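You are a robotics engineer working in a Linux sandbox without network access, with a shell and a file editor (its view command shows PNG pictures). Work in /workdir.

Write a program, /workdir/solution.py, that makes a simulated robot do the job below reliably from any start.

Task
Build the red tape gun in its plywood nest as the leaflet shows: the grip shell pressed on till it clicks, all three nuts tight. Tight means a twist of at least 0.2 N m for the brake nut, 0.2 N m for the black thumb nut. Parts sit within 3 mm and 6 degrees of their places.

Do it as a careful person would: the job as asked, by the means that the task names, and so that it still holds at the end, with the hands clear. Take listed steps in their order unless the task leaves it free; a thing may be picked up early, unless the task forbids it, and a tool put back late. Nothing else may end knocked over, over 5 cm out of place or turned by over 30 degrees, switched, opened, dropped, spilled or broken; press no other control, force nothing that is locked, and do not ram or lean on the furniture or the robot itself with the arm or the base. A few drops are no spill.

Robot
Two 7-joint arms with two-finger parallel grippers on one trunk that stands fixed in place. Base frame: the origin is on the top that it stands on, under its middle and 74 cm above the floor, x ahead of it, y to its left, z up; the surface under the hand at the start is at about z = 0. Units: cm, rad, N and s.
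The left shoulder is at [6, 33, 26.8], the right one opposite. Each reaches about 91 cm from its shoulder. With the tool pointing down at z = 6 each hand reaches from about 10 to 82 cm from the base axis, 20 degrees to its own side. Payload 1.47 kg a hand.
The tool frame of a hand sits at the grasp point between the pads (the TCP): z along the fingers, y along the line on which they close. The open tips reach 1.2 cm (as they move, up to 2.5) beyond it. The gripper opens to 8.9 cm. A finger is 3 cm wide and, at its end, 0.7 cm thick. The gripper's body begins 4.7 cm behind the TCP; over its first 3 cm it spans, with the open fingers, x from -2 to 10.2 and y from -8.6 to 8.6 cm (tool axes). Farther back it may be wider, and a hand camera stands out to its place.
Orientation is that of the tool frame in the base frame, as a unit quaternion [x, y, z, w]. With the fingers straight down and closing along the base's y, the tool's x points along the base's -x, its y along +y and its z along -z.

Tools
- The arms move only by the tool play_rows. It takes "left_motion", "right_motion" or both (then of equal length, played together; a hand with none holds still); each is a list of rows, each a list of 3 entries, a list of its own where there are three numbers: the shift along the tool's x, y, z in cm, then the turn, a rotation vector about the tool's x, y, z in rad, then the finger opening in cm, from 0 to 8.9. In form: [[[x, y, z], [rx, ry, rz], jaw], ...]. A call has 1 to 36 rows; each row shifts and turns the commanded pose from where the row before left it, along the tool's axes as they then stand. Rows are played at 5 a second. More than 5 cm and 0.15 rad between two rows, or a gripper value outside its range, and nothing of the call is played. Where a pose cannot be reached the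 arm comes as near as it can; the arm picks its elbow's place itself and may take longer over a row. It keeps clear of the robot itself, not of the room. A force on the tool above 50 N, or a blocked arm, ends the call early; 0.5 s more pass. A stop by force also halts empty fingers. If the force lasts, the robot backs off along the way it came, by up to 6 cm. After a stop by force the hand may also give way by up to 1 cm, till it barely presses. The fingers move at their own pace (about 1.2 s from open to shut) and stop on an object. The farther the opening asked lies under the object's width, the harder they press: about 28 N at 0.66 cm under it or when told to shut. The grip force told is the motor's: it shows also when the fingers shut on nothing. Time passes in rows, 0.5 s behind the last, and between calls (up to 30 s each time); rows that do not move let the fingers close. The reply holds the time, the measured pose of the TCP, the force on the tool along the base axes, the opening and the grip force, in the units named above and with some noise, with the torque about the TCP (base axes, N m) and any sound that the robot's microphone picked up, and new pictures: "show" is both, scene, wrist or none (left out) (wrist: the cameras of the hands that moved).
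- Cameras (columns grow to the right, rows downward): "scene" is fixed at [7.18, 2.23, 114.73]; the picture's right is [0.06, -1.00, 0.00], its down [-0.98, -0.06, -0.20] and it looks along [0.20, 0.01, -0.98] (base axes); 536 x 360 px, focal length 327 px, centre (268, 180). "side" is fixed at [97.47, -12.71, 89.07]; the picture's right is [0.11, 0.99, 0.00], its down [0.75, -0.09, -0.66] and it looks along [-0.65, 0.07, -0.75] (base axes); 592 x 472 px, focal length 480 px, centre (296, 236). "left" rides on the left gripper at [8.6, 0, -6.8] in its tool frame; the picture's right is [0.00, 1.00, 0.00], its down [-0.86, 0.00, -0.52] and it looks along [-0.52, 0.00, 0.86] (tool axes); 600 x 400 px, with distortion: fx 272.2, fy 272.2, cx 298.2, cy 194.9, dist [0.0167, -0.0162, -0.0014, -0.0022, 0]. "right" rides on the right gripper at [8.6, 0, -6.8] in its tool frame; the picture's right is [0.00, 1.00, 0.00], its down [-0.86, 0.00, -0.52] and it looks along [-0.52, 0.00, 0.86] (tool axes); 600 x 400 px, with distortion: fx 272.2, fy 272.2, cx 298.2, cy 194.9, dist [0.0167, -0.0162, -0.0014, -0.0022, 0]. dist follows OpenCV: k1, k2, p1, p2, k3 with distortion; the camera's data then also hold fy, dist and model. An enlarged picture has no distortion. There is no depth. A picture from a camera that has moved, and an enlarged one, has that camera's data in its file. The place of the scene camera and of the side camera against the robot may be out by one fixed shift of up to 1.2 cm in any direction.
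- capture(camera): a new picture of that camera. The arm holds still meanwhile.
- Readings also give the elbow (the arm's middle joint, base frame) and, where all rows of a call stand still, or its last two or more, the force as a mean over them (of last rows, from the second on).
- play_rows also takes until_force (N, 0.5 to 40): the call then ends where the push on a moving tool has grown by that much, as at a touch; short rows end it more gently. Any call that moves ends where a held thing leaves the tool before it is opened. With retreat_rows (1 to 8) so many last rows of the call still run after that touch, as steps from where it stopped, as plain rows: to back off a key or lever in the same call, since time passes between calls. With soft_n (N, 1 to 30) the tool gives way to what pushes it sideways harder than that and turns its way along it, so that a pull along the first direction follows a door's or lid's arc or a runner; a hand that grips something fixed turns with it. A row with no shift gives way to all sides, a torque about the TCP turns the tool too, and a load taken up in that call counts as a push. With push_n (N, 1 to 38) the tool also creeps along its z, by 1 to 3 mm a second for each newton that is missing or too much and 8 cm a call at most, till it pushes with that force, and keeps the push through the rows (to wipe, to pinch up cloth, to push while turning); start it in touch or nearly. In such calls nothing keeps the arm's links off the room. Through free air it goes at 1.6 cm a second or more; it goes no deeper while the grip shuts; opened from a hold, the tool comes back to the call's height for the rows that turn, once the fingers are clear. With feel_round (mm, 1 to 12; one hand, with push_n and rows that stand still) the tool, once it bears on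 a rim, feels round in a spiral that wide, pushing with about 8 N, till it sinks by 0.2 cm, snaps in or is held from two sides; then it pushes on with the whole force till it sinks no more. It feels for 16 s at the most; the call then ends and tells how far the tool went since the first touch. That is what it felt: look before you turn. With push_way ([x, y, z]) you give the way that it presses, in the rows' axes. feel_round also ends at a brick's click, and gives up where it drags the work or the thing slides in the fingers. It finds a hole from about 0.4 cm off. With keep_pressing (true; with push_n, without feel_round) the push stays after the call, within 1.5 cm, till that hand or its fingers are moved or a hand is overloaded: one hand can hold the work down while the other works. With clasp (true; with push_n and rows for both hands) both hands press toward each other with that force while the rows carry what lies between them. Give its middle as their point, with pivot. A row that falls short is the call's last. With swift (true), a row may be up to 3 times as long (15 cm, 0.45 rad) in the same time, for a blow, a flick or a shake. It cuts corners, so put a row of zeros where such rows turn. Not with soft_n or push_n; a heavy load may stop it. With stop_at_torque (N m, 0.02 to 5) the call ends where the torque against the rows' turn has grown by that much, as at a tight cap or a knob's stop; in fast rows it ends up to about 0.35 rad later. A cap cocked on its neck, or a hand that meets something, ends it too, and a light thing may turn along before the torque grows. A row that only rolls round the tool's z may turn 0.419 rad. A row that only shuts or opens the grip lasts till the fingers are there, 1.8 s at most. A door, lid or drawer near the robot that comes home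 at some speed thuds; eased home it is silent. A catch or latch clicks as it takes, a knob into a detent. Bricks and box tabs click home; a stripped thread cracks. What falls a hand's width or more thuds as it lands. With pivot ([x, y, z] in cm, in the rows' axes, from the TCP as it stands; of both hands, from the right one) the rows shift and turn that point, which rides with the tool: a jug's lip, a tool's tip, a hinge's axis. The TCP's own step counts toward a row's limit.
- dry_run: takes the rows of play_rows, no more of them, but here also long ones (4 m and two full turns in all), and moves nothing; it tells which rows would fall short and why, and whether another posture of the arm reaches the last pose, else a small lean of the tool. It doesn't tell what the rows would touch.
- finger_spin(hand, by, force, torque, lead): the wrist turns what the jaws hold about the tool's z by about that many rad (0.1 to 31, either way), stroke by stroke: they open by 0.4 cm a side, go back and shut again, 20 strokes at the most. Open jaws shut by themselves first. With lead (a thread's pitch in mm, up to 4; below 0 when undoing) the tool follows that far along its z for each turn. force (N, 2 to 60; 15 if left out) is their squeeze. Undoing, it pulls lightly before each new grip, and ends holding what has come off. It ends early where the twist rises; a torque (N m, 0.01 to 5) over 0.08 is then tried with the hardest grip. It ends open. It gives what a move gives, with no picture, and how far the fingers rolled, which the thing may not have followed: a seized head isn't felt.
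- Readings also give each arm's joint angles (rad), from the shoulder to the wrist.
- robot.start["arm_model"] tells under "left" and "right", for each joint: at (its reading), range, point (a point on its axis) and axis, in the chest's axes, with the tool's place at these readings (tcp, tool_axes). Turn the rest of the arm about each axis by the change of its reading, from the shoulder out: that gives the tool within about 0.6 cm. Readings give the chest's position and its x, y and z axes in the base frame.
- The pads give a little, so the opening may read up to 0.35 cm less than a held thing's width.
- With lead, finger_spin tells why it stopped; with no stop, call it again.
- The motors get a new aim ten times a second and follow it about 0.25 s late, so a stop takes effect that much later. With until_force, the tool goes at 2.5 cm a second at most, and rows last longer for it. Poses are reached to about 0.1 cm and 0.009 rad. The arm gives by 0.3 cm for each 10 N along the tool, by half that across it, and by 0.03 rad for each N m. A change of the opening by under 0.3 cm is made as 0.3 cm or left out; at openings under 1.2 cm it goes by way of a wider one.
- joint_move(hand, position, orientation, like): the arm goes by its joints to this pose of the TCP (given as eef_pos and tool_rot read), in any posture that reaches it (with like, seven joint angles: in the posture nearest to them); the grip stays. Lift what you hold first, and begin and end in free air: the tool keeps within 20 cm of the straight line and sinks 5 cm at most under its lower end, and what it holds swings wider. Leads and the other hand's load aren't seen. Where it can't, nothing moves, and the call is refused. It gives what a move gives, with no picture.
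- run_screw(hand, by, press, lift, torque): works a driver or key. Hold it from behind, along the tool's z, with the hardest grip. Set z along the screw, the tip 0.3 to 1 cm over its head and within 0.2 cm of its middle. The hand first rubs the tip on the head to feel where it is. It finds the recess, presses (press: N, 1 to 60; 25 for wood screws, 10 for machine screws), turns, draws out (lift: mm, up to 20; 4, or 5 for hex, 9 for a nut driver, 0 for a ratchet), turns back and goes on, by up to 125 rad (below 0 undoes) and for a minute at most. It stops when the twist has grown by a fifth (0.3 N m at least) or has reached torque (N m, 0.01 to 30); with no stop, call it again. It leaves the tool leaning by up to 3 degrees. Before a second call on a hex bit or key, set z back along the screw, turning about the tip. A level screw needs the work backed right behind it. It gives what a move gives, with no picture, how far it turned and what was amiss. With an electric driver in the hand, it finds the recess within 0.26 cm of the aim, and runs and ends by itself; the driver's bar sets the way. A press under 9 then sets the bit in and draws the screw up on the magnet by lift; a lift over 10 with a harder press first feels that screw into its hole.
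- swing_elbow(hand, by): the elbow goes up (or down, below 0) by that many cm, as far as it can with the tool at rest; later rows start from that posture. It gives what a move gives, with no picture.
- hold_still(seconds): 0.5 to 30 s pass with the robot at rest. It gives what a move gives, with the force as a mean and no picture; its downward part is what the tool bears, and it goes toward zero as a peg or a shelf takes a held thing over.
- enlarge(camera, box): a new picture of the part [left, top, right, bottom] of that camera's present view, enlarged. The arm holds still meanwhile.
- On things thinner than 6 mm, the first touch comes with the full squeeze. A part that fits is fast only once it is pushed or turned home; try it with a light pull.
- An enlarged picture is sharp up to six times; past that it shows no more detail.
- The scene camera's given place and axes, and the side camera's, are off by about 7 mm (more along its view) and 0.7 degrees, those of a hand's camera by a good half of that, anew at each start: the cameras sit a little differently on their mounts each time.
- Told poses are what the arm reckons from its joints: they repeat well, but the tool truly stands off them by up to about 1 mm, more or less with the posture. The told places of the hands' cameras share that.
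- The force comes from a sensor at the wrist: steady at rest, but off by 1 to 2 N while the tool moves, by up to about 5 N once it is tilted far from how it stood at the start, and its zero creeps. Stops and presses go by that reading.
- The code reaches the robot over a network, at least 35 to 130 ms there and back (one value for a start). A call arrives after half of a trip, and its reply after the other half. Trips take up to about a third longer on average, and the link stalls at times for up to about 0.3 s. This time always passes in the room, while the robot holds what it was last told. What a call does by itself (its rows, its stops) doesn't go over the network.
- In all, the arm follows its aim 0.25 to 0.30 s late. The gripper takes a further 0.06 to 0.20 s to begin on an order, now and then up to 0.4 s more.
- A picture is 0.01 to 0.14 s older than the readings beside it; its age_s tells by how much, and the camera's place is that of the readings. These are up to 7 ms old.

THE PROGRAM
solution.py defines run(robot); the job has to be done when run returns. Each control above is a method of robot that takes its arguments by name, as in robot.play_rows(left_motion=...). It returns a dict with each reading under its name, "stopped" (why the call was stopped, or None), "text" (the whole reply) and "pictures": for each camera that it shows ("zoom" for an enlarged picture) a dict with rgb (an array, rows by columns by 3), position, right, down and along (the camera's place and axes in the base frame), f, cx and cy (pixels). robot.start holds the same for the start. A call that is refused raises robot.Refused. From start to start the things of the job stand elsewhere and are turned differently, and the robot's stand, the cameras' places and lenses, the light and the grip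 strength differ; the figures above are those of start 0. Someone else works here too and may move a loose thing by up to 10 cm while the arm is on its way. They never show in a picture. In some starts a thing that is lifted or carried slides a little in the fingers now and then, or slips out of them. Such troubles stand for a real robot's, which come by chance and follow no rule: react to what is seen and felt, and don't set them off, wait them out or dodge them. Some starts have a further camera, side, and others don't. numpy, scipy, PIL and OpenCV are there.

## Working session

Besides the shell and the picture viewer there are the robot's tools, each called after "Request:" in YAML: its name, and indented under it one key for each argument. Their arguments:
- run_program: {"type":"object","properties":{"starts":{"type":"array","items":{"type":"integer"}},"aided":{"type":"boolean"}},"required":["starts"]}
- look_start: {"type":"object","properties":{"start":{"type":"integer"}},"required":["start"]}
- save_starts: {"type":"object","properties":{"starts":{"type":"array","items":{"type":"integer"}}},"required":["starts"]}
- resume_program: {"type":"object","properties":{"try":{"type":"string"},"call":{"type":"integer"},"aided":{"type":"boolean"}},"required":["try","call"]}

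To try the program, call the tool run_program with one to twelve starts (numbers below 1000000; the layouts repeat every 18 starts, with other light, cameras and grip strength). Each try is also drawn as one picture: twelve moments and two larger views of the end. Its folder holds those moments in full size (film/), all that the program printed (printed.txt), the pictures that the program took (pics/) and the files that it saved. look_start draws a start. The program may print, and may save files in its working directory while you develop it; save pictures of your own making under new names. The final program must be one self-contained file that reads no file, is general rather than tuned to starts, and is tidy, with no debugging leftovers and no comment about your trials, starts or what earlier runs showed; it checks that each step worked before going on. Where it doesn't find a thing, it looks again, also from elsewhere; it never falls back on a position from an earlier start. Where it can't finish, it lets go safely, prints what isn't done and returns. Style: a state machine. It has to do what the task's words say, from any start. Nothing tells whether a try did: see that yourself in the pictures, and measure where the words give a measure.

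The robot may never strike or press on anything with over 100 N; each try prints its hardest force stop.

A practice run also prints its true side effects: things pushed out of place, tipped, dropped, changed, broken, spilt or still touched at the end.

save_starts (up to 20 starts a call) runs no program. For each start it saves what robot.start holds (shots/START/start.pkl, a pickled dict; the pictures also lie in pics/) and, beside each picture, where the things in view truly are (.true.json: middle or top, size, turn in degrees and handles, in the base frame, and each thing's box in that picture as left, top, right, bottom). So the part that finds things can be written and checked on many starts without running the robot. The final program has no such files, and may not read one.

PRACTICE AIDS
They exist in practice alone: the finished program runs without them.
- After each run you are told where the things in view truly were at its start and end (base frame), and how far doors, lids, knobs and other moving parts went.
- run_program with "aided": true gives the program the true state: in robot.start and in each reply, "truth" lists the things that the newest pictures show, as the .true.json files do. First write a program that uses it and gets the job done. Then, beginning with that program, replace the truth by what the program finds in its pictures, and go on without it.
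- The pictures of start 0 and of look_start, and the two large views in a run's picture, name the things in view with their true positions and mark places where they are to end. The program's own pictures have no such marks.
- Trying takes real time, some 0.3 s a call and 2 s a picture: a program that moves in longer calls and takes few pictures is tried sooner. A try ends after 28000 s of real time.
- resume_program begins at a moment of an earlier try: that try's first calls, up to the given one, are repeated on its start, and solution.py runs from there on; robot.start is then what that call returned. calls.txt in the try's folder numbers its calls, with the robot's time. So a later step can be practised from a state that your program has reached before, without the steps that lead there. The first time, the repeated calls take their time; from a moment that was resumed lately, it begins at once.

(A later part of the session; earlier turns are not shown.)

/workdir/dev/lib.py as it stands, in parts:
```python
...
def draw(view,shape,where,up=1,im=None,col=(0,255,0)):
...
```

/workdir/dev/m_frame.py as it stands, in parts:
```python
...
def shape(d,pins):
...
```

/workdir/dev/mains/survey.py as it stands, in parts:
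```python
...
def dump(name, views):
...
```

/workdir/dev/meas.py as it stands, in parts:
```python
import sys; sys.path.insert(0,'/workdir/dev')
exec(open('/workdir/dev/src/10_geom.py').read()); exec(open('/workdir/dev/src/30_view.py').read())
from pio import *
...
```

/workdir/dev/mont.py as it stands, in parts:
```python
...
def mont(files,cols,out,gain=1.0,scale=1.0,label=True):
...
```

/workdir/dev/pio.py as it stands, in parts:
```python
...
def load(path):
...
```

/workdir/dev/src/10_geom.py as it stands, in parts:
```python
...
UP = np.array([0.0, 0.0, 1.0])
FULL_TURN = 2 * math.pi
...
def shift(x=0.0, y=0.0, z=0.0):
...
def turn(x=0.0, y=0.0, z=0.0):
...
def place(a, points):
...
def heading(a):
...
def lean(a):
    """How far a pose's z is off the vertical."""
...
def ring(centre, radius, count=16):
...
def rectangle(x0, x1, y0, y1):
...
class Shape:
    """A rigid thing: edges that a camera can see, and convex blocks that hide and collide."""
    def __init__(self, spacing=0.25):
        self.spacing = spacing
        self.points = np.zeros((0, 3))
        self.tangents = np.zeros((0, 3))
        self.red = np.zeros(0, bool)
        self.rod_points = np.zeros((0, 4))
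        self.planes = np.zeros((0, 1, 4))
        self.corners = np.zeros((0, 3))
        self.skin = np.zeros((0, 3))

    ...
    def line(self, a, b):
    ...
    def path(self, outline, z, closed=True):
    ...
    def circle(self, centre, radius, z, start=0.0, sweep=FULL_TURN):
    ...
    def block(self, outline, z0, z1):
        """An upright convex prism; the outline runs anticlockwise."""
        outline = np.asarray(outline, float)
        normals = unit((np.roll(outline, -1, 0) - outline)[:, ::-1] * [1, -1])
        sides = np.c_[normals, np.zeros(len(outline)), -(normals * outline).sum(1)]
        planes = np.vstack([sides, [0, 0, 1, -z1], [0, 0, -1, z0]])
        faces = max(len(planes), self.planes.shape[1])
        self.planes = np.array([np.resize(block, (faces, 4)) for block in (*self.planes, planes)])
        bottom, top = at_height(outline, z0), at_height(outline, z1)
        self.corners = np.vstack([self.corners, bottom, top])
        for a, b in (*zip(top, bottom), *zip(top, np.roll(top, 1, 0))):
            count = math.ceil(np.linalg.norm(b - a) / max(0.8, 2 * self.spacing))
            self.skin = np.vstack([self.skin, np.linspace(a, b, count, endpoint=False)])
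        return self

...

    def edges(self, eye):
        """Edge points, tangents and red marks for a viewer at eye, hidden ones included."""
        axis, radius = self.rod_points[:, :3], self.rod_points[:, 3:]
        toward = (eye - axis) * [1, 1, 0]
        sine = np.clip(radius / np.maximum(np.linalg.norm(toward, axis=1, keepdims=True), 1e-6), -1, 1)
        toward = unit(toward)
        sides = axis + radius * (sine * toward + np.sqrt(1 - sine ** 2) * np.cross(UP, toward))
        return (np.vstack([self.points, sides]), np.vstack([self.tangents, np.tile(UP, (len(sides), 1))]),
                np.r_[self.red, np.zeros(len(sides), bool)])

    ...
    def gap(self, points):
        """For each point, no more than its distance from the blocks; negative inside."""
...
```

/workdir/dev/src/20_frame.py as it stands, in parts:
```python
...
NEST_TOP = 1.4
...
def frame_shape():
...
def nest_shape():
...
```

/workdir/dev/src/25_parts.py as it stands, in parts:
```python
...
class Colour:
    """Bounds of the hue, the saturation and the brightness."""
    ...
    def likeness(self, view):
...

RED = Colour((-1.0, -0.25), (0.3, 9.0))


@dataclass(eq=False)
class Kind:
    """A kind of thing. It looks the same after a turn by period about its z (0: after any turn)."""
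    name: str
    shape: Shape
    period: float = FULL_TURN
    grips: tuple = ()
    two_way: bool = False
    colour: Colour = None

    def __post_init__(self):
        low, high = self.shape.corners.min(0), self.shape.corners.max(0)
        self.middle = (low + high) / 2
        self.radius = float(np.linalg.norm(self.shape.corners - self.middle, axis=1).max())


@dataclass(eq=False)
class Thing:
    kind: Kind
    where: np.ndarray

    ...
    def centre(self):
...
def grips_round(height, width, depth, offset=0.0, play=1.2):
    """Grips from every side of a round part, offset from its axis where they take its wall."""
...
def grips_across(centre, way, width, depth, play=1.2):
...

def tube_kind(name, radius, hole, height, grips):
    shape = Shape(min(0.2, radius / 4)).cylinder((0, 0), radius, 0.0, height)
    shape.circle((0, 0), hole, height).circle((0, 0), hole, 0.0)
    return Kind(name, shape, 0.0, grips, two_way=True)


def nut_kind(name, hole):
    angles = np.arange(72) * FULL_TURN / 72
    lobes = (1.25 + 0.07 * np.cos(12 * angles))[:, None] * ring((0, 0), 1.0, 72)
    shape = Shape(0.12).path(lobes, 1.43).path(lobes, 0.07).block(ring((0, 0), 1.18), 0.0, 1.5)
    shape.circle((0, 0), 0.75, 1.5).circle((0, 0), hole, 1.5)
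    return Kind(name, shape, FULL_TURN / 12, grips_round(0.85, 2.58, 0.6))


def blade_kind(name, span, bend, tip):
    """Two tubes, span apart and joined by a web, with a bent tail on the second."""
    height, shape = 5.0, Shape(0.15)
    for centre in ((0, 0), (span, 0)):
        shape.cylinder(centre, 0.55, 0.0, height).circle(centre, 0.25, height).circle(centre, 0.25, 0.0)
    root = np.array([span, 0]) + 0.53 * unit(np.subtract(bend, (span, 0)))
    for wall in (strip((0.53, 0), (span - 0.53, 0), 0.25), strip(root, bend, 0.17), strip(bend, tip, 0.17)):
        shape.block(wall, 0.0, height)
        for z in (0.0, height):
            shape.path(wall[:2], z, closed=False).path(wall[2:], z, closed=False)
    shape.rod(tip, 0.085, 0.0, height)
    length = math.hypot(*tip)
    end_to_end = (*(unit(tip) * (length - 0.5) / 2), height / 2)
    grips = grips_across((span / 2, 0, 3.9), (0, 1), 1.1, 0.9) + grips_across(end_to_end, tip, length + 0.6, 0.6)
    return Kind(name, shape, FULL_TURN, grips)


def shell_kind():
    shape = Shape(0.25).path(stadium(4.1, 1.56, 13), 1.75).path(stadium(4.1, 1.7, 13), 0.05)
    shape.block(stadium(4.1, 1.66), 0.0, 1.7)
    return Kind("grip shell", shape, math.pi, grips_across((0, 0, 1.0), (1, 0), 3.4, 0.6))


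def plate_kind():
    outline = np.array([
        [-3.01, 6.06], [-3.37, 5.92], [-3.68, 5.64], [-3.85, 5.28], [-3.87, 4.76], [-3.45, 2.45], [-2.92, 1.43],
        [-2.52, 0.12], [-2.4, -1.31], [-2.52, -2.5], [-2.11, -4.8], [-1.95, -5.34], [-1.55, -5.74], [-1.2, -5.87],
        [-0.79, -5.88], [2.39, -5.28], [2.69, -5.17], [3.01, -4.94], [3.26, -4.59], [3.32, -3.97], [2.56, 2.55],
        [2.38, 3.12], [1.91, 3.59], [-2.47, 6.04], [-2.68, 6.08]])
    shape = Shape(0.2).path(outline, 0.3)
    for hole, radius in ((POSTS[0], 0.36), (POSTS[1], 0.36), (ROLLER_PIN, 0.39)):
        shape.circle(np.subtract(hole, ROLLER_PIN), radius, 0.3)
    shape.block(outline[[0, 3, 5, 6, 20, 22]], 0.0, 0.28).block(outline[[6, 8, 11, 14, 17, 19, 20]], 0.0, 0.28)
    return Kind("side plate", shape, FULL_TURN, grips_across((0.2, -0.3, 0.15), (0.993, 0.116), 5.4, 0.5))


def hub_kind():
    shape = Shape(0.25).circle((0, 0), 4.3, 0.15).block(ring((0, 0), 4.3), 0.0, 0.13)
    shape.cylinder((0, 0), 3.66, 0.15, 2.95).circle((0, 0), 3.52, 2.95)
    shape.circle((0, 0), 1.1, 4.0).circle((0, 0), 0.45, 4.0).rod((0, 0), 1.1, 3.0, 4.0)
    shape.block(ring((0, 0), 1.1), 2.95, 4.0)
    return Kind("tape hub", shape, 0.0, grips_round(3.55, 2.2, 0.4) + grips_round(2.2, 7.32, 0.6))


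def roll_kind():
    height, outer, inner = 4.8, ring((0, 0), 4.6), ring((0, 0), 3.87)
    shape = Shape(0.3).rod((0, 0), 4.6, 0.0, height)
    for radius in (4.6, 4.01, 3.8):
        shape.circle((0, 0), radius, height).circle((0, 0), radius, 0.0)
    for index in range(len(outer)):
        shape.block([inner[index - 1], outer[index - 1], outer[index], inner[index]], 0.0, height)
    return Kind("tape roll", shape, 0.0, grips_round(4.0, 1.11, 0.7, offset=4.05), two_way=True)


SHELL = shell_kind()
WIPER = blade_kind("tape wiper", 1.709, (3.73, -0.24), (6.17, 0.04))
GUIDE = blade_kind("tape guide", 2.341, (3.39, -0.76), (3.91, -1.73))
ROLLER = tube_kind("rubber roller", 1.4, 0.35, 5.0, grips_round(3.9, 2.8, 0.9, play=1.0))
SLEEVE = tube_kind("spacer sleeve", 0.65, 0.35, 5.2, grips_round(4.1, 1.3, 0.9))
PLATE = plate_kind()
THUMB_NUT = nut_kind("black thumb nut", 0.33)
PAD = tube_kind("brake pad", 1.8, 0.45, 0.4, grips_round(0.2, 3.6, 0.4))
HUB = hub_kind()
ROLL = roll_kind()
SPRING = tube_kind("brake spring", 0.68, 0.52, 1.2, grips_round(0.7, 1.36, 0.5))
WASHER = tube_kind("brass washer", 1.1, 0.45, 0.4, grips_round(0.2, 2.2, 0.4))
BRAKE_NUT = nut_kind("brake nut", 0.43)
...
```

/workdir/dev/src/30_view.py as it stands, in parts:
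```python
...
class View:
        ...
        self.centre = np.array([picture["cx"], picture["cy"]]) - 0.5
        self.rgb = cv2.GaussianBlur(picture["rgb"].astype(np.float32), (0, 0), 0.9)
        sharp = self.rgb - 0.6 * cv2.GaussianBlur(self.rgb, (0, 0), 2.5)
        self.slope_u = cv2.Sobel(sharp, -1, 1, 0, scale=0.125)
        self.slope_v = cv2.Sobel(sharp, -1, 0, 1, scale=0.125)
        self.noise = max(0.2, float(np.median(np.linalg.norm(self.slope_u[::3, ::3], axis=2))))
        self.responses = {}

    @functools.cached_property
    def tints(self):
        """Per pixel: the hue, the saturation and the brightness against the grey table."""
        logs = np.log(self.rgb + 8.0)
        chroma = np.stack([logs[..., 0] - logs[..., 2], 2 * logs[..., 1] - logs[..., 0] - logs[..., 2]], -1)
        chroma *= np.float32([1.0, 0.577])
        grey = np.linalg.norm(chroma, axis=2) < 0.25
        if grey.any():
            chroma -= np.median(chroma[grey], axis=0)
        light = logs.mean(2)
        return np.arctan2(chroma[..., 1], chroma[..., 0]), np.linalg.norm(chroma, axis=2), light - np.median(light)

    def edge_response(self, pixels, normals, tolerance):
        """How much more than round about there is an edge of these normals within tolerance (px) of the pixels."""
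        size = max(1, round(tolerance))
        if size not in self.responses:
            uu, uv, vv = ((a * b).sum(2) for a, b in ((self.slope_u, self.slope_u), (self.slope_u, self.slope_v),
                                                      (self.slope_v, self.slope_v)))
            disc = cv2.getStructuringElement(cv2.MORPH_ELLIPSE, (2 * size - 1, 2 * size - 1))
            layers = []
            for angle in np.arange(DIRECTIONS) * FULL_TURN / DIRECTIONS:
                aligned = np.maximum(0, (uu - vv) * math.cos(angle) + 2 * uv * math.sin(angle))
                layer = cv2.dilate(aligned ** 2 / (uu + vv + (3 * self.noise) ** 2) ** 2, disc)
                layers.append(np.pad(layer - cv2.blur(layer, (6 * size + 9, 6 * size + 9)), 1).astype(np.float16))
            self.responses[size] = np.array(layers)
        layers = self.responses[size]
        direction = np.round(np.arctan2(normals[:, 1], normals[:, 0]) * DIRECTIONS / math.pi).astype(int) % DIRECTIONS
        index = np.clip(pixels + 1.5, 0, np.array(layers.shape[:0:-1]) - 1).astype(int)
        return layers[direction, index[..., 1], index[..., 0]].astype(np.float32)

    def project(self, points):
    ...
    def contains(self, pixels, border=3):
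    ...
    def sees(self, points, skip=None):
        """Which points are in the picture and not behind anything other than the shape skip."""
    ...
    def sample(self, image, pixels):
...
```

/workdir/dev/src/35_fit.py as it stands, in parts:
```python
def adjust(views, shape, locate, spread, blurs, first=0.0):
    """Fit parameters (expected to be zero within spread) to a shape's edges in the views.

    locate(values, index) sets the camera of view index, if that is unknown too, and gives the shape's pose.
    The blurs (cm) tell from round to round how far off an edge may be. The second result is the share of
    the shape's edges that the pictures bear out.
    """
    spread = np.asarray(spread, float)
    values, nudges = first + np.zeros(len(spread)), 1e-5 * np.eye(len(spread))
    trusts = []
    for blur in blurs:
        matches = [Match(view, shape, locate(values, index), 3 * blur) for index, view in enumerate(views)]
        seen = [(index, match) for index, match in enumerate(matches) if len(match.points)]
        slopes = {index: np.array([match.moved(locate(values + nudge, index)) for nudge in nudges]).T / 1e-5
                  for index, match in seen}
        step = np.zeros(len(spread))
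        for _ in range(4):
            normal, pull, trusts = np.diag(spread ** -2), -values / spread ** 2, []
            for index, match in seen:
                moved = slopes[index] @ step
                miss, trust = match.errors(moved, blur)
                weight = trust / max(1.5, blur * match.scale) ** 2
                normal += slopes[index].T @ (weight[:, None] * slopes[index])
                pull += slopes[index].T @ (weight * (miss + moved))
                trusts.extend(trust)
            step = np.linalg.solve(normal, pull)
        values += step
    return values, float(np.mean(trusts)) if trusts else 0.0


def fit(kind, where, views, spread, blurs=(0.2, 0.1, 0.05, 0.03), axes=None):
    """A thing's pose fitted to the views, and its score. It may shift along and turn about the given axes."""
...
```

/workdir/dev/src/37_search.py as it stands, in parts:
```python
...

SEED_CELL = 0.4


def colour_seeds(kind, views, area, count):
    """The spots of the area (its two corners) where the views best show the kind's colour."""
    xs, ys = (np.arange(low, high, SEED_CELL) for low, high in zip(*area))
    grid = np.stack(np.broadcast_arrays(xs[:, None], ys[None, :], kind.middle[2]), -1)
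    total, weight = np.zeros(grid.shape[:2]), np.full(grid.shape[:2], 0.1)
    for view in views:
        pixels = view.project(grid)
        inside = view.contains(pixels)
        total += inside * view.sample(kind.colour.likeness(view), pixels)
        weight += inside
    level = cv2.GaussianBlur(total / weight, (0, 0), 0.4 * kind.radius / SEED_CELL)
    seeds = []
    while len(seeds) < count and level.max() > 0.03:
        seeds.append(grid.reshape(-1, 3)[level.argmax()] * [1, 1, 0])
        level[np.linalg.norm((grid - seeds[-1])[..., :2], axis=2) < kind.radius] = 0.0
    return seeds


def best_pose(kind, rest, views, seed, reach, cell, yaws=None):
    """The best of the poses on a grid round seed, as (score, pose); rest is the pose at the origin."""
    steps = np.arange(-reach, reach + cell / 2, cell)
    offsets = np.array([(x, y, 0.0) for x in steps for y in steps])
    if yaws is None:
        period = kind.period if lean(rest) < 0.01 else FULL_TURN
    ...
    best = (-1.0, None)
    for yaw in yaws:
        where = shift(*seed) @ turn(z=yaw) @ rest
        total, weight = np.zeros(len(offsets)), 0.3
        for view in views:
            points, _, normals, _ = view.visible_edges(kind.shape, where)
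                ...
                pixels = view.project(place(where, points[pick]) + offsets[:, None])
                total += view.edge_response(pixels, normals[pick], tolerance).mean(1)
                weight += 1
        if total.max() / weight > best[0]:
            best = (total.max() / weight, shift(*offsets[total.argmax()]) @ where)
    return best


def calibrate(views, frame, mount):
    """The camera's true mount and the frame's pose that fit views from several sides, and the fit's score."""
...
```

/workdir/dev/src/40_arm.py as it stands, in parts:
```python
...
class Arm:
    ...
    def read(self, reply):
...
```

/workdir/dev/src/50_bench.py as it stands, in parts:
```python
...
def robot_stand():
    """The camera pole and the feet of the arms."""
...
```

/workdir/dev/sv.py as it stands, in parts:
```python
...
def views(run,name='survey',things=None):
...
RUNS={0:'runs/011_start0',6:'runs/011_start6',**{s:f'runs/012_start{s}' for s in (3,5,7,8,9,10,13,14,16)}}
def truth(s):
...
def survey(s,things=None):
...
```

View /workdir/pics/m.png

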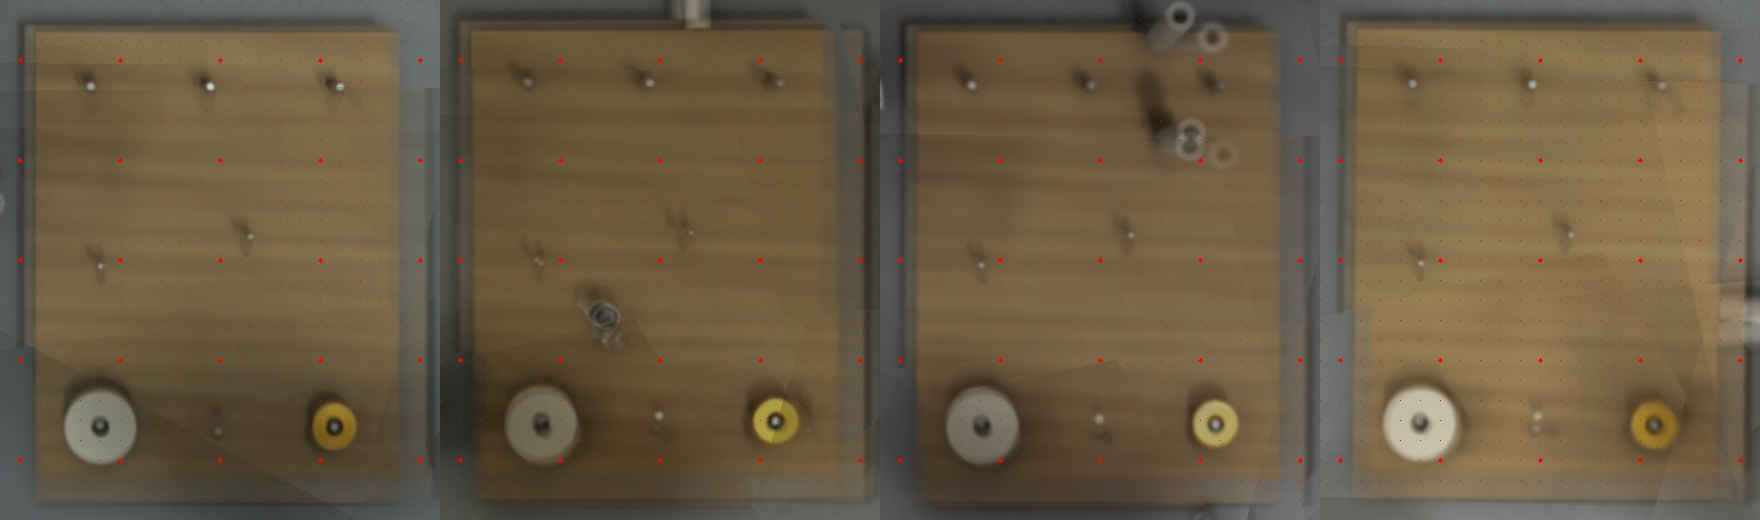

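```bash
cd /workdir && cat > dev/t_stats.py <<'E'
exec(open('/workdir/dev/sv.py').read())
np.set_printoptions(suppress=True,linewidth=200)
K={'grip shell':SHELL,'tape wiper':WIPER,'tape guide':GUIDE,'rubber roller':ROLLER,'spacer sleeve':SLEEVE,'side plate':PLATE,'black thumb nut':THUMB_NUT,'brake pad':PAD,'tape hub':HUB,'blue tape roll':ROLL,'brake spring':SPRING,'brass washer':WASHER,'brake nut':BRAKE_NUT}
if __name__=='__main__':
  S={k:[] for k in K}; C={k:[] for k in list(K)+['table','wood']}; P={}
  rng=np.random.default_rng(0)
  for s in RUNS:
    V,fr=survey(s); P[s]=[]
    for t in truth(s):
        if t['name'] not in K or t['tilt'] not in(0,180): continue
        k=K[t['name']]; z=t['foot_top_z'][0]; seed=np.array([*t['centre'][:2],z])
        W=[v for v in V if v.sees(seed[None]+[0,0,k.middle[2]])[0]]
        sc,w=best_pose(k,shift(*-k.middle[:2]),W,seed,1.2,0.15)
        if w is None: print('none',s,t['name']); continue
        w2,s2=fit(k,w,W,[.3,.3,.02,.002,.002,.1],(.15,.1,.07))
        S[t['name']].append((sc,s2,len(W),np.linalg.norm(place(w2,k.middle)[:2]-seed[:2]))); P[s].append((t['name'],w2))
        c=k.shape.corners; pts=rng.uniform(c.min(0),c.max(0),(3000,3)); pts=pts[k.shape.gap(pts)<-0.02][:60]
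        for v in W:
            p=place(w2,pts); p=p[v.sees(p)]
            if len(p)>10: C[t['name']].append([np.percentile(v.sample(x,v.project(p)[None]),[25,50,75]) for x in v.tints])
    for nm,p in(('wood',place(fr,[[-3,10,1.4],[11,15,1.4],[3,-6,1.4]])),('table',place(fr,[[-8,5,0],[5,-11,0],[17,4,0]]))):
        for v in V:
            q=p[v.sees(p)]
            if len(q): C[nm].append([np.percentile(v.sample(x,v.project(q)[None]),[25,50,75]) for x in v.tints])
  pickle.dump(P,open('dev/poses.pkl','wb'))
  for n in K:
    a=np.array(S[n]); print(f'{n:16s} search',np.percentile(a[:,0],[0,50]).round(2),'fit',np.percentile(a[:,1],[0,50]).round(2),'views',np.percentile(a[:,2],[0,50]),'err',np.percentile(a[:,3],[50,100]).round(2))
  for n in C:
    a=np.array(C[n]); print(f'{n:16s}',*[f'{l} {np.percentile(a[:,i,1],[2,20,50,80,98]).round(2)}' for i,l in enumerate(('hue','sat','lum'))])
E
time python dev/t_stats.py
```

```text
grip shell       search [0.29 0.34] fit [0.51 0.61] views [2. 2.] err [0.07 0.16]
tape wiper       search [0.31 0.36] fit [0.53 0.57] views [2. 3.] err [0.11 0.24]
tape guide       search [0.16 0.29] fit [0.29 0.53] views [2. 3.] err [0.13 0.2 ]
rubber roller    search [0.25 0.4 ] fit [0.36 0.56] views [2. 3.] err [0.07 0.18]
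spacer sleeve    search [0.3  0.42] fit [0.44 0.61] views [2. 3.] err [0.06 0.15]
side plate       search [0.42 0.46] fit [0.6  0.69] views [3. 4.] err [0.06 0.17]
black thumb nut  search [0.26 0.31] fit [0.39 0.51] views [2. 3.] err [0.08 0.16]
brake pad        search [0.36 0.41] fit [0.52 0.6 ] views [2. 3.] err [0.05 0.16]
tape hub         search [0.23 0.28] fit [0.4 0.5] views [2. 4.] err [0.07 0.17]
blue tape roll   search [0.2  0.28] fit [0.52 0.58] views [2. 2.] err [0.07 0.15]
brake spring     search [0.26 0.33] fit [0.37 0.54] views [2. 3.] err [0.06 0.3 ]
brass washer     search [0.33 0.38] fit [0.49 0.56] views [2. 3.] err [0.07 0.15]
brake nut        search [0.27 0.3 ] fit [0.38 0.47] views [2. 4.] err [0.06 0.14]
grip shell       hue [-2.1  -1.8  -1.35 -0.81 -0.43] sat [0.02 0.02 0.03 0.04 0.05] lum [-1.15 -0.97 -0.77 -0.58 -0.3 ]
tape wiper       hue [0.95 1.13 1.79 1.85 1.99] sat [0.29 0.4  0.45 0.57 0.7 ] lum [-1.27 -1.12 -0.89 -0.49 -0.21]
tape guide       hue [-1.34 -0.25 -0.04  0.1   1.07] sat [0.01 0.02 0.04 0.08 0.55] lum [-1.04 -0.69 -0.43 -0.26  0.54]
rubber roller    hue [-2.95 -1.54 -0.73 -0.16  0.  ] sat [0.01 0.02 0.02 0.07 0.13] lum [-1.04 -0.61 -0.19  0.    0.21]
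spacer sleeve    hue [0.03 0.09 0.11 0.15 0.27] sat [0.04 0.09 0.12 0.17 0.39] lum [-0.56 -0.32 -0.11  0.15  0.39]
side plate       hue [-0.52 -0.48 -0.46 -0.42 -0.41] sat [0.54 0.74 0.98 1.43 1.57] lum [-0.75 -0.52 -0.21 -0.03  0.24]
black thumb nut  hue [-0.25  0.15  0.22  0.27  0.36] sat [0.06 0.23 0.47 0.69 0.91] lum [-1.27 -0.8  -0.46 -0.17  0.15]
brake pad        hue [0.14 0.16 0.17 0.19 0.22] sat [0.14 0.15 0.17 0.2  0.23] lum [0.05 0.15 0.44 0.55 0.68]
tape hub         hue [-1.39 -0.69 -0.48 -0.32 -0.1 ] sat [0.03 0.04 0.04 0.05 0.07] lum [-2.21 -1.78 -1.4  -0.88 -0.57]
blue tape roll   hue [-2.98 -2.92 -2.83 -0.83 -0.45] sat [0.2  0.26 0.37 0.43 0.68] lum [-1.02 -0.82 -0.68 -0.56 -0.41]
brake spring     hue [-0.57 -0.34 -0.18  0.01  0.07] sat [0.02 0.03 0.04 0.15 0.31] lum [-0.89 -0.48 -0.26 -0.1   0.02]
brass washer     hue [0.25 0.29 0.31 0.33 0.47] sat [0.51 1.15 1.26 1.31 1.37] lum [-1.34 -0.52 -0.17  0.21  0.81]
brake nut        hue [0.29 0.32 0.34 0.37 0.38] sat [0.94 1.21 1.33 1.69 1.89] lum [-0.75 -0.32 -0.05  0.18  0.55]
table            hue [-3.11 -2.81 -0.43  0.22  2.04] sat [0.   0.01 0.02 0.09 0.13] lum [-0.97 -0.21  0.01  0.13  0.29]
wood             hue [0.11 0.13 0.14 0.15 0.16] sat [0.39 0.5  0.53 0.55 0.58] lum [-0.28 -0.08  0.03  0.18  0.35]
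real	0m57.036s
user	0m55.710s
sys	0m0.374s
```

```bash
cd /workdir && python - <<'E'
p='/workdir/dev/src/25_parts.py'; s=open(p).read()
a=s.index('RED = Colour('); b=s.index('@dataclass(eq=False)\nclass Kind')
s=s[:a]+'''RED = Colour((-0.8, -0.25), (0.3, 9.0))
GREEN = Colour((0.8, 2.4), (0.18, 9.0))
BLUE = Colour((-3.3, -2.4), (0.15, 9.0))
YELLOW = Colour((0.2, 0.55), (0.75, 9.0))
WOOD = Colour((-0.05, 0.3), (0.33, 0.75))
CREAM = Colour((-0.15, 0.45), (0.05, 0.33))
GREY = Colour(saturation=(-1.0, 0.22))
BLACK = Colour(saturation=(-1.0, 0.3), brightness=(-9.0, -0.2))


'''+s[b:]
s=s.replace('''    """A kind of thing. It looks the same after a turn by period about its z (0: after any turn)."""
    name: str
    shape: Shape
    period: float = FULL_TURN
    grips: tuple = ()
    two_way: bool = False
    colour: Colour = None
''','''    """A kind of thing.

    It looks the same after a turn by period about its z (0: after any turn), and upside down if two_way.
    perch is the height of the rest it is supplied on; tilts are the turns about its x in which it can lie.
    """
    name: str
    shape: Shape
    colour: Colour = None
    period: float = FULL_TURN
    grips: tuple = ()
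    two_way: bool = False
    perch: float = 0.0
    tilts: tuple = ()
''')
s=s.replace('''def tube_kind(name, radius, hole, height, grips):''','''def tube_kind(name, colour, radius, hole, height, grips, **more):''')
s=s.replace("return Kind(name, shape, 0.0, grips, two_way=True)","return Kind(name, shape, colour, 0.0, grips, two_way=True, **more)")
s=s.replace("def nut_kind(name, hole):","def nut_kind(name, colour, hole):").replace("return Kind(name, shape, FULL_TURN / 12, grips_round(0.85, 2.58, 0.6))","return Kind(name, shape, colour, FULL_TURN / 12, grips_round(0.85, 2.58, 0.6), tilts=(math.pi / 2,))")
s=s.replace("def blade_kind(name, span","def blade_kind(name, colour, span").replace("return Kind(name, shape, FULL_TURN, grips)","return Kind(name, shape, colour, FULL_TURN, grips, tilts=(1.57, -1.57, 1.3, -1.3, 1.84, -1.84, math.pi))")
s=s.replace('Kind("grip shell", shape, math.pi','Kind("grip shell", shape, BLACK, math.pi')
s=s.replace('''    return Kind("side plate", shape, FULL_TURN, grips_across((0.2, -0.3, 0.15), (0.993, 0.116), 5.4, 0.5))''','''    grips = grips_across((0.2, -0.3, 0.15), (0.993, 0.116), 5.4, 0.5)
    return Kind("side plate", shape, RED, FULL_TURN, grips, perch=1.2)''')
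s=s.replace('Kind("tape hub", shape, 0.0','Kind("tape hub", shape, BLACK, 0.0').replace('Kind("tape roll", shape, 0.0','Kind("tape roll", shape, BLUE, 0.0')
a=s.index('SHELL = shell_kind()')
s=s[:a]+'''def board_kind():
    outline = rectangle(-11.75, 11.75, -9.5, 9.5)
    shape = Shape(0.4).path(outline, BOARD_TOP).block(outline, 0.0, BOARD_TOP - 0.02)
    for peg in ((8.7, 6.5), (8.7, 0.5), (8.7, -5.95), (-0.3, 6.0), (1.2, -1.45), (-8.3, 0.1)):
        shape.block(ring(peg, 0.22, 6), BOARD_TOP, 2.4)
    for pedestal, radius, rim in (((-8.3, 6.0), 1.2, 1.8), ((-8.3, -5.75), 0.8, 1.1)):
        shape.block(ring(pedestal, radius, 8), BOARD_TOP, 1.75).circle(pedestal, rim, 2.2)
    return Kind("peg board", shape, WOOD)


def plate_rest_kind():
    shape = Shape(0.4).block(rectangle(-0.4, 0.4, -2.55, 2.55), 0.0, 1.15)
    for bar in (rectangle(-3.9, 3.9, 2.55, 3.3), rectangle(-3.9, 3.9, -3.3, -2.55)):
        shape.block(bar, 0.0, 1.15)
    return Kind("plate rest", shape)


def leaflet_kind():
    """The leaflet on its stand; its own y is up and its z runs along its foot."""
    foot, top, half = (0.0, 0.1), (13.9, 26.3), 21.0
    corners = [(*foot, -half), (*foot, half), (*top, half), (*top, -half)]
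    shape = Shape(0.8).block([(0.05, 0.0), (19.3, 0.0), (14.0, 26.3)], -half, half)
    for a, b in zip(corners, corners[1:] + corners[:1]):
        shape.line(a, b)
    return Kind("leaflet", shape, Colour(saturation=(-1.0, 0.4)))


LYING = (math.pi / 2, 1.19)
BOARD_TOP = 1.0
SHELL = shell_kind()
WIPER = blade_kind("tape wiper", GREEN, 1.709, (3.73, -0.24), (6.17, 0.04))
GUIDE = blade_kind("tape guide", GREY, 2.341, (3.39, -0.76), (3.91, -1.73))
ROLLER = tube_kind("rubber roller", GREY, 1.4, 0.35, 5.0, grips_round(3.9, 2.8, 0.9, play=1.0), tilts=LYING)
SLEEVE = tube_kind("spacer sleeve", CREAM, 0.65, 0.35, 5.2, grips_round(4.1, 1.3, 0.9), tilts=LYING)
PLATE = plate_kind()
THUMB_NUT = nut_kind("black thumb nut", Colour((0.1, 0.55), (0.5, 9.0)), 0.33)
PAD = tube_kind("brake pad", CREAM, 1.8, 0.45, 0.4, grips_round(0.2, 3.6, 0.4), perch=1.8)
HUB = hub_kind()
ROLL = roll_kind()
SPRING = tube_kind("brake spring", GREY, 0.68, 0.52, 1.2, grips_round(0.7, 1.36, 0.5), tilts=LYING[:1])
WASHER = tube_kind("brass washer", YELLOW, 1.1, 0.45, 0.4, grips_round(0.2, 2.2, 0.4), perch=1.8)
BRAKE_NUT = nut_kind("brake nut", YELLOW, 0.43)
FRAME = Kind("frame", frame_shape(), RED)
NEST = Kind("nest", nest_shape())
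BOARD = board_kind()
PLATE_REST = plate_rest_kind()
LEAFLET = leaflet_kind()
'''
s=s.replace('''        self.radius = float(np.linalg.norm(self.shape.corners - self.middle, axis=1).max())
''','''        self.radius = float(np.linalg.norm(self.shape.corners - self.middle, axis=1).max())

    def resting(self, tilt=0.0, floor=0.0):
        """The pose, turned by tilt about its x, with its middle over the origin and its foot on the floor."""
        where = turn(x=tilt) @ shift(*-self.middle)
        return shift(z=floor - place(where, self.shape.corners)[:, 2].min()) @ where
''')
open(p,'w').write(s)

p='/workdir/dev/src/10_geom.py'; s=open(p).read()
s=s.replace('''        self.corners = np.zeros((0, 3))
''','''        self.hulls = []
        self.corners = np.zeros((0, 3))
''').replace('''        self.corners = np.vstack([self.corners, bottom, top])
''','''        self.hulls.append(np.vstack([bottom, top]))
        self.corners = np.vstack(self.hulls)
''')
open(p,'w').write(s)

p='/workdir/dev/src/30_view.py'; s=open(p).read()
s=s.replace('''    def edge_response(''','''    @functools.cached_property
    def busy(self):
        """Per pixel: whether there is an edge (0 to 1)."""
        energy = (self.slope_u ** 2 + self.slope_v ** 2).sum(2)
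        return energy / (energy + (5 * self.noise) ** 2)

    def unexplained(self):
        """Per pixel: 0 where a known thing shows, other than the open top of a board, else 1."""
        mask = np.ones(self.rgb.shape[:2], np.float32)
        for thing in (self.hand, *self.things):
            for hull in thing.kind.shape.hulls:
                points = place(thing.where, hull)
                outline = cv2.convexHull(np.clip(self.project(points), -5000, 5000).astype(np.int32))
                cv2.polylines(mask, [outline], True, 0.0, 7)
                if points[:, 2].max() > NEST_TOP:
                    cv2.fillConvexPoly(mask, outline, 0.0)
        return mask

    def edge_response(''')
open(p,'w').write(s)

p='/workdir/dev/src/37_search.py'; s=open(p).read()
a=s.index('def colour_seeds'); b=s.index('def best_pose')
s=s[:a]+'''def seeds_for(kind, views, area, height, count):
    """The spots of the area (its two corners) where the views best show an unknown thing of the kind's colour."""
    xs, ys = (np.arange(low, high, SEED_CELL) for low, high in zip(*area))
    grid = np.stack(np.broadcast_arrays(xs[:, None], ys[None, :], height), -1)
    total, weight = np.zeros(grid.shape[:2]), np.full(grid.shape[:2], 0.3)
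    for view in views:
        pixels = view.project(grid)
        seen = view.contains(pixels) * view.sample(view.unexplained(), pixels)
        sign = kind.colour.likeness(view) * (view.busy if kind.colour.saturation[0] < 0.1 else 1.0)
        level = cv2.GaussianBlur(seen * view.sample(sign, pixels), (0, 0), max(0.5, 0.35 * kind.radius) / SEED_CELL)
        total += seen * np.sqrt(level)
        weight += seen
    level, seeds = total / weight, []
    while len(seeds) < count and level.max() > 0.1:
        seeds.append(grid.reshape(-1, 3)[level.argmax()] * [1, 1, 0])
        level[np.linalg.norm((grid - seeds[-1])[..., :2], axis=2) < max(2.0, kind.radius)] = 0.0
    return seeds


'''+s[b:]
s=s.replace('''def calibrate(''','''def colour_share(kind, where, views):
    """How much of a thing's outline is filled with its kind's colour."""
    points = place(where, kind.shape.inside)
    shares = [view.sample(kind.colour.likeness(view), view.project(points[view.sees(points, kind.shape)])[None])
              for view in views if view.sees(points, kind.shape).any()]
    return float(np.mean(np.hstack(shares))) if shares else 0.0


def find_at(kind, views, seed, rests):
    """The best fit of a kind near seed in one of the rests, as (score, pose)."""
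    near = [view for view in views if view.contains(view.project(seed + UP), 10)]
    cell = min(0.25, 0.08 * kind.radius + 0.08)
    trials = [best_pose(kind, rest, near, seed, 1.2 + 0.25 * kind.radius, cell) for rest in rests]
    best = (0.0, None)
    for score, where in sorted(trials, key=lambda trial: -trial[0])[:3]:
        if score > 0.08:
            spread = STANDING if lean(where) < 0.01 else LOOSE
            where, score = fit(kind, where, near, spread, (0.2, 0.13, 0.09, 0.07))
            best = max(best, (score, where), key=lambda trial: trial[0])
    return best


def calibrate(''')
s=s.replace("SEED_CELL = 0.4\n","SEED_CELL = 0.4\nSTANDING = (0.3, 0.3, 0.03, 0.003, 0.003, 0.1)\nLOOSE = (0.4, 0.4, 0.4, 0.15, 0.15, 0.15)\n")
open(p,'w').write(s)
p='/workdir/dev/src/10_geom.py'; s=open(p).read()
s=s.replace('''    def edges(self, eye):''','''    @functools.cached_property
    def inside(self):
        """Some points spread through the blocks."""
        points = np.random.default_rng(0).uniform(self.corners.min(0), self.corners.max(0), (3000, 3))
        return points[self.gap(points) < -0.02][:80]

    def edges(self, eye):''')
open(p,'w').write(s)
E
cat > dev/t_big.py <<'E'
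exec(open('/workdir/dev/sv.py').read())
np.set_printoptions(suppress=True,linewidth=200)
ims=[];B={}
for s in RUNS:
    things=robot_stand(); V,fr=survey(s,things); things+=[Thing(FRAME,fr),Thing(NEST,fr)]
    fc=place(fr,(5,6.8,0)); T={t['name']:t for t in truth(s)}
    t0=time.time(); res=[]
    for seed in seeds_for(LEAFLET,V,((fc[0]+10,fc[1]-40),(80,fc[1]+40)),8.0,2):
        near=[v for v in V if v.contains(v.project(seed+8*UP),-150)]
        sc,w=best_pose(LEAFLET,LEAFLET.resting(math.pi/2),near,seed,16,0.8,np.arange(-.3,.31,.04))
        w,s2=fit(LEAFLET,w,near,[1,1,.05,.01,.01,.05],(.8,.5,.3,.2,.1)); res.append((s2,sc,w,seed))
    res.sort(key=lambda r:-r[0]); w=res[0][2]; things.append(Thing(LEAFLET,w))
    print(s,'leaflet',[(round(r[0],2),round(r[1],2),r[3][:2].round(0)) for r in res],things[-1].centre.round(1),round(heading(w),3),T.get('tape gun leaflet',{}).get('centre'),round(time.time()-t0,1))
    t0=time.time(); res=[]
    for seed in seeds_for(BOARD,V,((-5,fc[1]-50),(70,fc[1]+50)),1.0,3):
        near=[v for v in V if v.contains(v.project(seed),-100)]
        sc,w=best_pose(BOARD,BOARD.resting(),near,seed,6,0.6)
        w,s2=fit(BOARD,w,near,STANDING,(.6,.4,.2,.1,.07)); res.append((s2,sc,w,seed))
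    res.sort(key=lambda r:-r[0]); w=res[0][2]; things.append(Thing(BOARD,w))
    print(s,'board',[(round(r[0],2),round(r[1],2),r[3][:2].round(0)) for r in res],things[-1].centre.round(1),round(heading(w),3),T.get('peg board',{}).get('centre'),round(time.time()-t0,1))
    B[s]=[things[-2].where,things[-1].where]
    if s in(6,9):
        for v in (V[3],V[5],V[8],V[9],V[11],V[15]):
            im=draw(v,LEAFLET.shape,things[-2].where); im=draw(v,BOARD.shape,w,im=im); im[v.unexplained()==0,0]=200; ims.append(im)
pickle.dump(B,open('dev/big.pkl','wb')); mont(ims,4,'pics/m.png',1,0.75)
E
python dev/t_big.py
```

```text
0 leaflet [(0.66, np.float64(0.09), array([ 48., -10.])), (0.15, np.float64(0.11), array([46., 17.]))] [62.4 -4.4 13.2] 0.013 None 1.7
0 board [(0.7, np.float64(0.39), array([37., 17.])), (0.55, np.float64(0.18), array([ 33., -21.])), (0.38, np.float64(0.25), array([40., -3.]))] [35.7 17.   1.1] -0.002 [35.8, 17.0, 1.2] 7.2
6 leaflet [(0.79, np.float64(0.31), array([ 80., -56.])), (0.14, np.float64(0.1), array([ 47., -14.]))] [ 81.6 -50.1  13.2] -0.006 [60.1, -12.8, 13.3] 1.4
6 board [(0.7, np.float64(0.38), array([37., 11.])), (0.41, np.float64(0.19), array([ 33., -25.])), (0.37, np.float64(0.23), array([39., -8.]))] [35.9 11.   1.2] -0.118 None 8.0
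3 leaflet [(0.24, np.float64(0.08), array([ 46., -14.])), (0.18, np.float64(0.13), array([46., 13.]))] [35.5 -1.8 13.2] 0.057 None 1.7
3 board [(0.29, np.float64(0.31), array([47., 11.])), (0.08, np.float64(0.14), array([ 37., -29.])), (0.06, np.float64(0.07), array([ 21., -31.]))] [42.  10.3  1.2] 0.026 [36.6, 10.0, 1.2] 6.8
5 leaflet [(0.86, np.float64(0.1), array([ 51., -14.])), (0.59, np.float64(0.26), array([80., 24.]))] [ 62.5 -10.7  13.2] -0.012 None 1.2
5 board [(0.64, np.float64(0.38), array([38., 12.])), (0.41, np.float64(0.23), array([40., -9.])), (0.28, np.float64(0.18), array([ 33., -26.]))] [38.1 11.9  1.1] 0.016 [38.1, 12.0, 1.2] 8.8
7 leaflet [(0.24, np.float64(0.17), array([50., 41.])), (0.12, np.float64(0.11), array([47., 15.]))] [49.9 43.3 13.2] -0.02 None 1.8
7 board [(0.43, np.float64(0.33), array([29., 41.])), (0.43, np.float64(0.16), array([33.,  3.])), (0.23, np.float64(0.27), array([40., 19.]))] [28.1 40.2  1.2] -0.029 None 7.8
8 leaflet [(0.86, np.float64(0.23), array([55., 41.])), (0.28, np.float64(0.15), array([50., 67.]))] [57.3 49.4 13.2] -0.026 None 2.3
8 board [(0.54, np.float64(0.37), array([28., 68.])), (0.22, np.float64(0.2), array([35., 45.])), (0.17, np.float64(0.13), array([41., 59.]))] [30.  67.1  1.2] -0.031 None 7.8
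9 leaflet [(0.51, np.float64(0.13), array([51., -7.])), (0.25, np.float64(0.16), array([46., 20.]))] [55.4  0.1 13.1] -0.025 [55.0, -0.5, 13.3] 1.9
9 board [(0.65, np.float64(0.37), array([35., 23.])), (0.25, np.float64(0.21), array([ 28., -17.])), (0.21, np.float64(0.22), array([34.,  0.]))] [30.8 22.   1.1] 0.002 None 7.2
10 leaflet [(0.16, np.float64(0.1), array([46., 22.])), (0.11, np.float64(0.1), array([46., -5.]))] [35.9  7.  13.1] 0.131 [58.9, 0.0, 13.3] 1.7
10 board [(0.41, np.float64(0.18), array([ 33., -18.])), (0.28, np.float64(0.24), array([46., 24.])), (0.16, np.float64(0.14), array([32., 31.]))] [ 38.  -12.2   1.2] -0.001 None 5.3
13 leaflet [(0.33, np.float64(0.1), array([46., 23.])), (0.18, np.float64(0.1), array([46., -4.]))] [32.9 25.7 13.2] 0.028 None 1.9
13 board [(0.31, np.float64(0.27), array([46., 21.])), (0.22, np.float64(0.15), array([ 32., -17.])), (0.2, np.float64(0.2), array([41., -1.]))] [39.7 21.4  1.2] 0.018 [35.1, 21.3, 1.2] 6.2
14 leaflet [(0.8, np.float64(0.31), array([ 80., -16.])), (0.15, np.float64(0.09), array([46., 25.]))] [ 81.5 -15.8  13.2] -0.007 None 1.2
14 board [(0.58, np.float64(0.38), array([37., 52.])), (0.4, np.float64(0.15), array([33., 13.])), (0.32, np.float64(0.23), array([40., 31.]))] [35.8 51.9  1.2] -0.004 None 8.0
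16 leaflet [(0.83, np.float64(0.15), array([52.,  4.])), (0.2, np.float64(0.16), array([51., 31.]))] [56.7  8.  13.2] -0.001 [56.4, 8.0, 13.3] 2.2
16 board [(0.64, np.float64(0.37), array([31., 33.])), (0.36, np.float64(0.23), array([34., 10.])), (0.33, np.float64(0.22), array([28., -7.]))] [31.5 33.2  1.1] -0.052 None 8.4
```

```bash
cd /workdir && python - <<'E'
p='/workdir/dev/src/37_search.py'; s=open(p).read()
a=s.index('    total, weight = np.zeros(grid.shape[:2])'); b=s.index('    level, seeds = total')
s=s[:a]+'''    total, weight = np.zeros(grid.shape[:2]), np.full(grid.shape[:2], 0.3)
    for view in views:
        pixels = view.project(grid)
        inside = view.contains(pixels).astype(np.float32)
        free = view.sample(view.unexplained(0.0 if kind is BOARD else NEST_TOP), pixels) * inside
        sign = kind.colour.likeness(view) * (view.busy if kind.colour.saturation[0] < 0.1 else 1.0)
        found, seen = (cv2.GaussianBlur(image, (0, 0), max(0.5, 0.35 * kind.radius) / SEED_CELL)
                       for image in (free * view.sample(sign, pixels), free))
        total += np.sqrt(found * seen)
        weight += seen
'''+s[b:]
s=s.replace('''        total, weight = np.zeros(len(offsets)), 0.3
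''','''        total, weight = np.zeros(len(offsets)), 30
''').replace('''                total += view.edge_response(pixels, normals[pick], tolerance).mean(1)
                weight += 1
''','''                total += view.edge_response(pixels, normals[pick], tolerance).sum(1)
                weight += len(pick)
''')
open(p,'w').write(s)
p='/workdir/dev/src/30_view.py'; s=open(p).read()
s=s.replace('''    def unexplained(self):
        """Per pixel: 0 where a known thing shows, other than the open top of a board, else 1."""''','''    def unexplained(self, floor):
        """Per pixel: 0 where a known thing shows, else 1; of things no higher than floor, only the rims count."""''').replace("if points[:, 2].max() > NEST_TOP:","if points[:, 2].max() > floor:")
open(p,'w').write(s)
p='/workdir/dev/src/35_fit.py'; s=open(p).read()
s=s.replace("return values, float(np.mean(trusts)) if trusts else 0.0","return values, float(np.sum(trusts)) / (len(trusts) + 15)")
open(p,'w').write(s)
p='/workdir/dev/t_big.py'; s=open(p).read()
s=s.replace("for seed in seeds_for(LEAFLET,V,((fc[0]+10,fc[1]-40),(80,fc[1]+40)),8.0,2):","""LO=views(RUNS[s],'lookout',things)[0]; LO.camera=LO.hand.where@pickle.load(open(RUNS[s]+'/cal.pkl','rb'))['left']
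    for seed in [fc+[25,dy,0] for dy in(-12,0,12)]:""").replace("near=[v for v in V if v.contains(v.project(seed+8*UP),-150)]","near=V").replace("near,seed,16,0.8,np.arange(-.3,.31,.04))","near,seed,8,0.7,np.arange(-.3,.31,.04))").replace("v.unexplained()","v.unexplained(1.4)")
s=s.replace("for v in V if v.contains(v.project(seed),-100)]","for v in V if v.contains(v.project(seed),-50)]").replace("BOARD.resting(),near,seed,6,0.6)","BOARD.resting(),near,seed,5,0.7)")
open(p,'w').write(s)
E
python dev/t_big.py | sed 's/np.float64//g; s/array//g'
```

```text
0 leaflet [(0.78, (0.2), ([ 61., -11.])), (0.77, (0.21), ([61.,  1.])), (0.44, (0.15), ([ 61., -23.]))] [62.5 -5.  13.2] 0.007 None 1.6
0 board [(0.67, (0.39), ([38., 17.])), (0.17, (0.08), ([24., 24.])), (0.16, (0.14), ([52., 12.]))] [35.7 17.   1.1] -0.003 [35.8, 17.0, 1.2] 3.4
6 leaflet [(0.76, (0.22), ([ 62., -16.])), (0.31, (0.17), ([ 62., -28.])), (0.28, (0.2), ([62., -4.]))] [ 60.6 -12.8  13.2] 0.007 [60.1, -12.8, 13.3] 1.4
6 board [(0.71, (0.37), ([37., 11.])), (0.33, (0.15), ([35., -4.])), (0.28, (0.12), ([49.,  2.]))] [35.9 11.   1.1] -0.119 None 5.0
3 leaflet [(0.69, (0.26), ([ 61., -16.])), (0.49, (0.18), ([ 61., -28.])), (0.3, (0.19), ([61., -4.]))] [ 61.1 -13.8  13.2] 0.004 None 1.6
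3 board [(0.45, (0.35), ([39., 10.])), (0.29, (0.16), ([34., -5.])), (0.16, (0.14), ([24., 15.]))] [36.8 10.   1.2] -3.12 [36.6, 10.0, 1.2] 4.8
5 leaflet [(0.77, (0.21), ([61., -4.])), (0.77, (0.21), ([ 61., -16.])), (0.43, (0.17), ([ 61., -28.]))] [ 62.5 -10.7  13.2] -0.013 None 1.5
5 board [(0.72, (0.35), ([39., 12.])), (0.38, (0.18), ([34., -2.])), (0.21, (0.15), ([53.,  8.]))] [38.1 11.9  1.1] 0.015 [38.1, 12.0, 1.2] 3.9
7 leaflet [(0.81, (0.27), ([62., 14.])), (0.8, (0.24), ([62., 26.])), (0.43, (0.18), ([62.,  2.]))] [62.1 18.9 13.2] 0.026 None 1.7
7 board [(0.45, (0.35), ([28., 41.])), (0.24, (0.13), ([14., 36.])), (0.05, (0.1), ([35., 27.]))] [28.1 40.3  1.2] -0.029 None 5.6
8 leaflet [(0.78, (0.28), ([56., 51.])), (0.48, (0.16), ([56., 39.])), (0.26, (0.16), ([56., 27.]))] [57.3 49.4 13.2] -0.027 None 2.2
8 board [(0.53, (0.37), ([30., 67.])), (0.21, (0.19), ([45., 63.])), (0.2, (0.13), ([16., 72.]))] [30.  67.1  1.2] -0.031 None 4.3
9 leaflet [(0.65, (0.18), ([56.,  6.])), (0.63, (0.18), ([56., -6.])), (0.37, (0.14), ([ 56., -18.]))] [55.3 -0.4 13.1] -0.042 [55.0, -0.5, 13.3] 2.2
9 board [(0.64, (0.38), ([32., 23.])), (0.19, (0.12), ([45., 16.])), (0.18, (0.11), ([18., 16.]))] [30.8 22.   1.1] 0.002 None 4.7
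10 leaflet [(0.72, (0.21), ([61.,  6.])), (0.65, (0.21), ([61., -6.])), (0.4, (0.17), ([ 61., -18.]))] [59.3 -0.  13.1] -0.004 [58.9, 0.0, 13.3] 1.5
10 board [(0.6, (0.39), ([37., 22.])), (0.41, (0.2), ([37.,  7.])), (0.14, (0.11), ([51., 16.]))] [35.8 21.9  1.2] 0.001 None 5.0
13 leaflet [(0.81, (0.21), ([61.,  6.])), (0.78, (0.24), ([61., -6.])), (0.42, (0.17), ([ 61., -18.]))] [62.  -1.2 13.1] 0.013 None 1.4
13 board [(0.61, (0.4), ([37., 21.])), (0.3, (0.14), ([33.,  6.])), (0.11, (0.12), ([51., 16.]))] [35.2 21.3  1.1] 0.028 [35.1, 21.3, 1.2] 5.1
14 leaflet [(0.79, (0.26), ([61., 24.])), (0.5, (0.19), ([61., 12.])), (0.45, (0.19), ([61., 36.]))] [62.2 25.9 13.2] 0.027 None 1.4
14 board [(0.58, (0.38), ([38., 52.])), (0.38, (0.15), ([33., 38.])), (0.2, (0.1), ([51., 45.]))] [35.9 51.9  1.2] -0.005 None 4.1
16 leaflet [(0.79, (0.18), ([56., 16.])), (0.79, (0.2), ([56.,  4.])), (0.42, (0.18), ([56., -8.]))] [56.7  8.  13.2] -0.001 [56.4, 8.0, 13.3] 2.0
16 board [(0.66, (0.38), ([33., 33.])), (0.23, (0.15), ([18., 33.])), (0.2, (0.11), ([47., 26.]))] [31.5 33.2  1.1] -0.052 None 4.9
```

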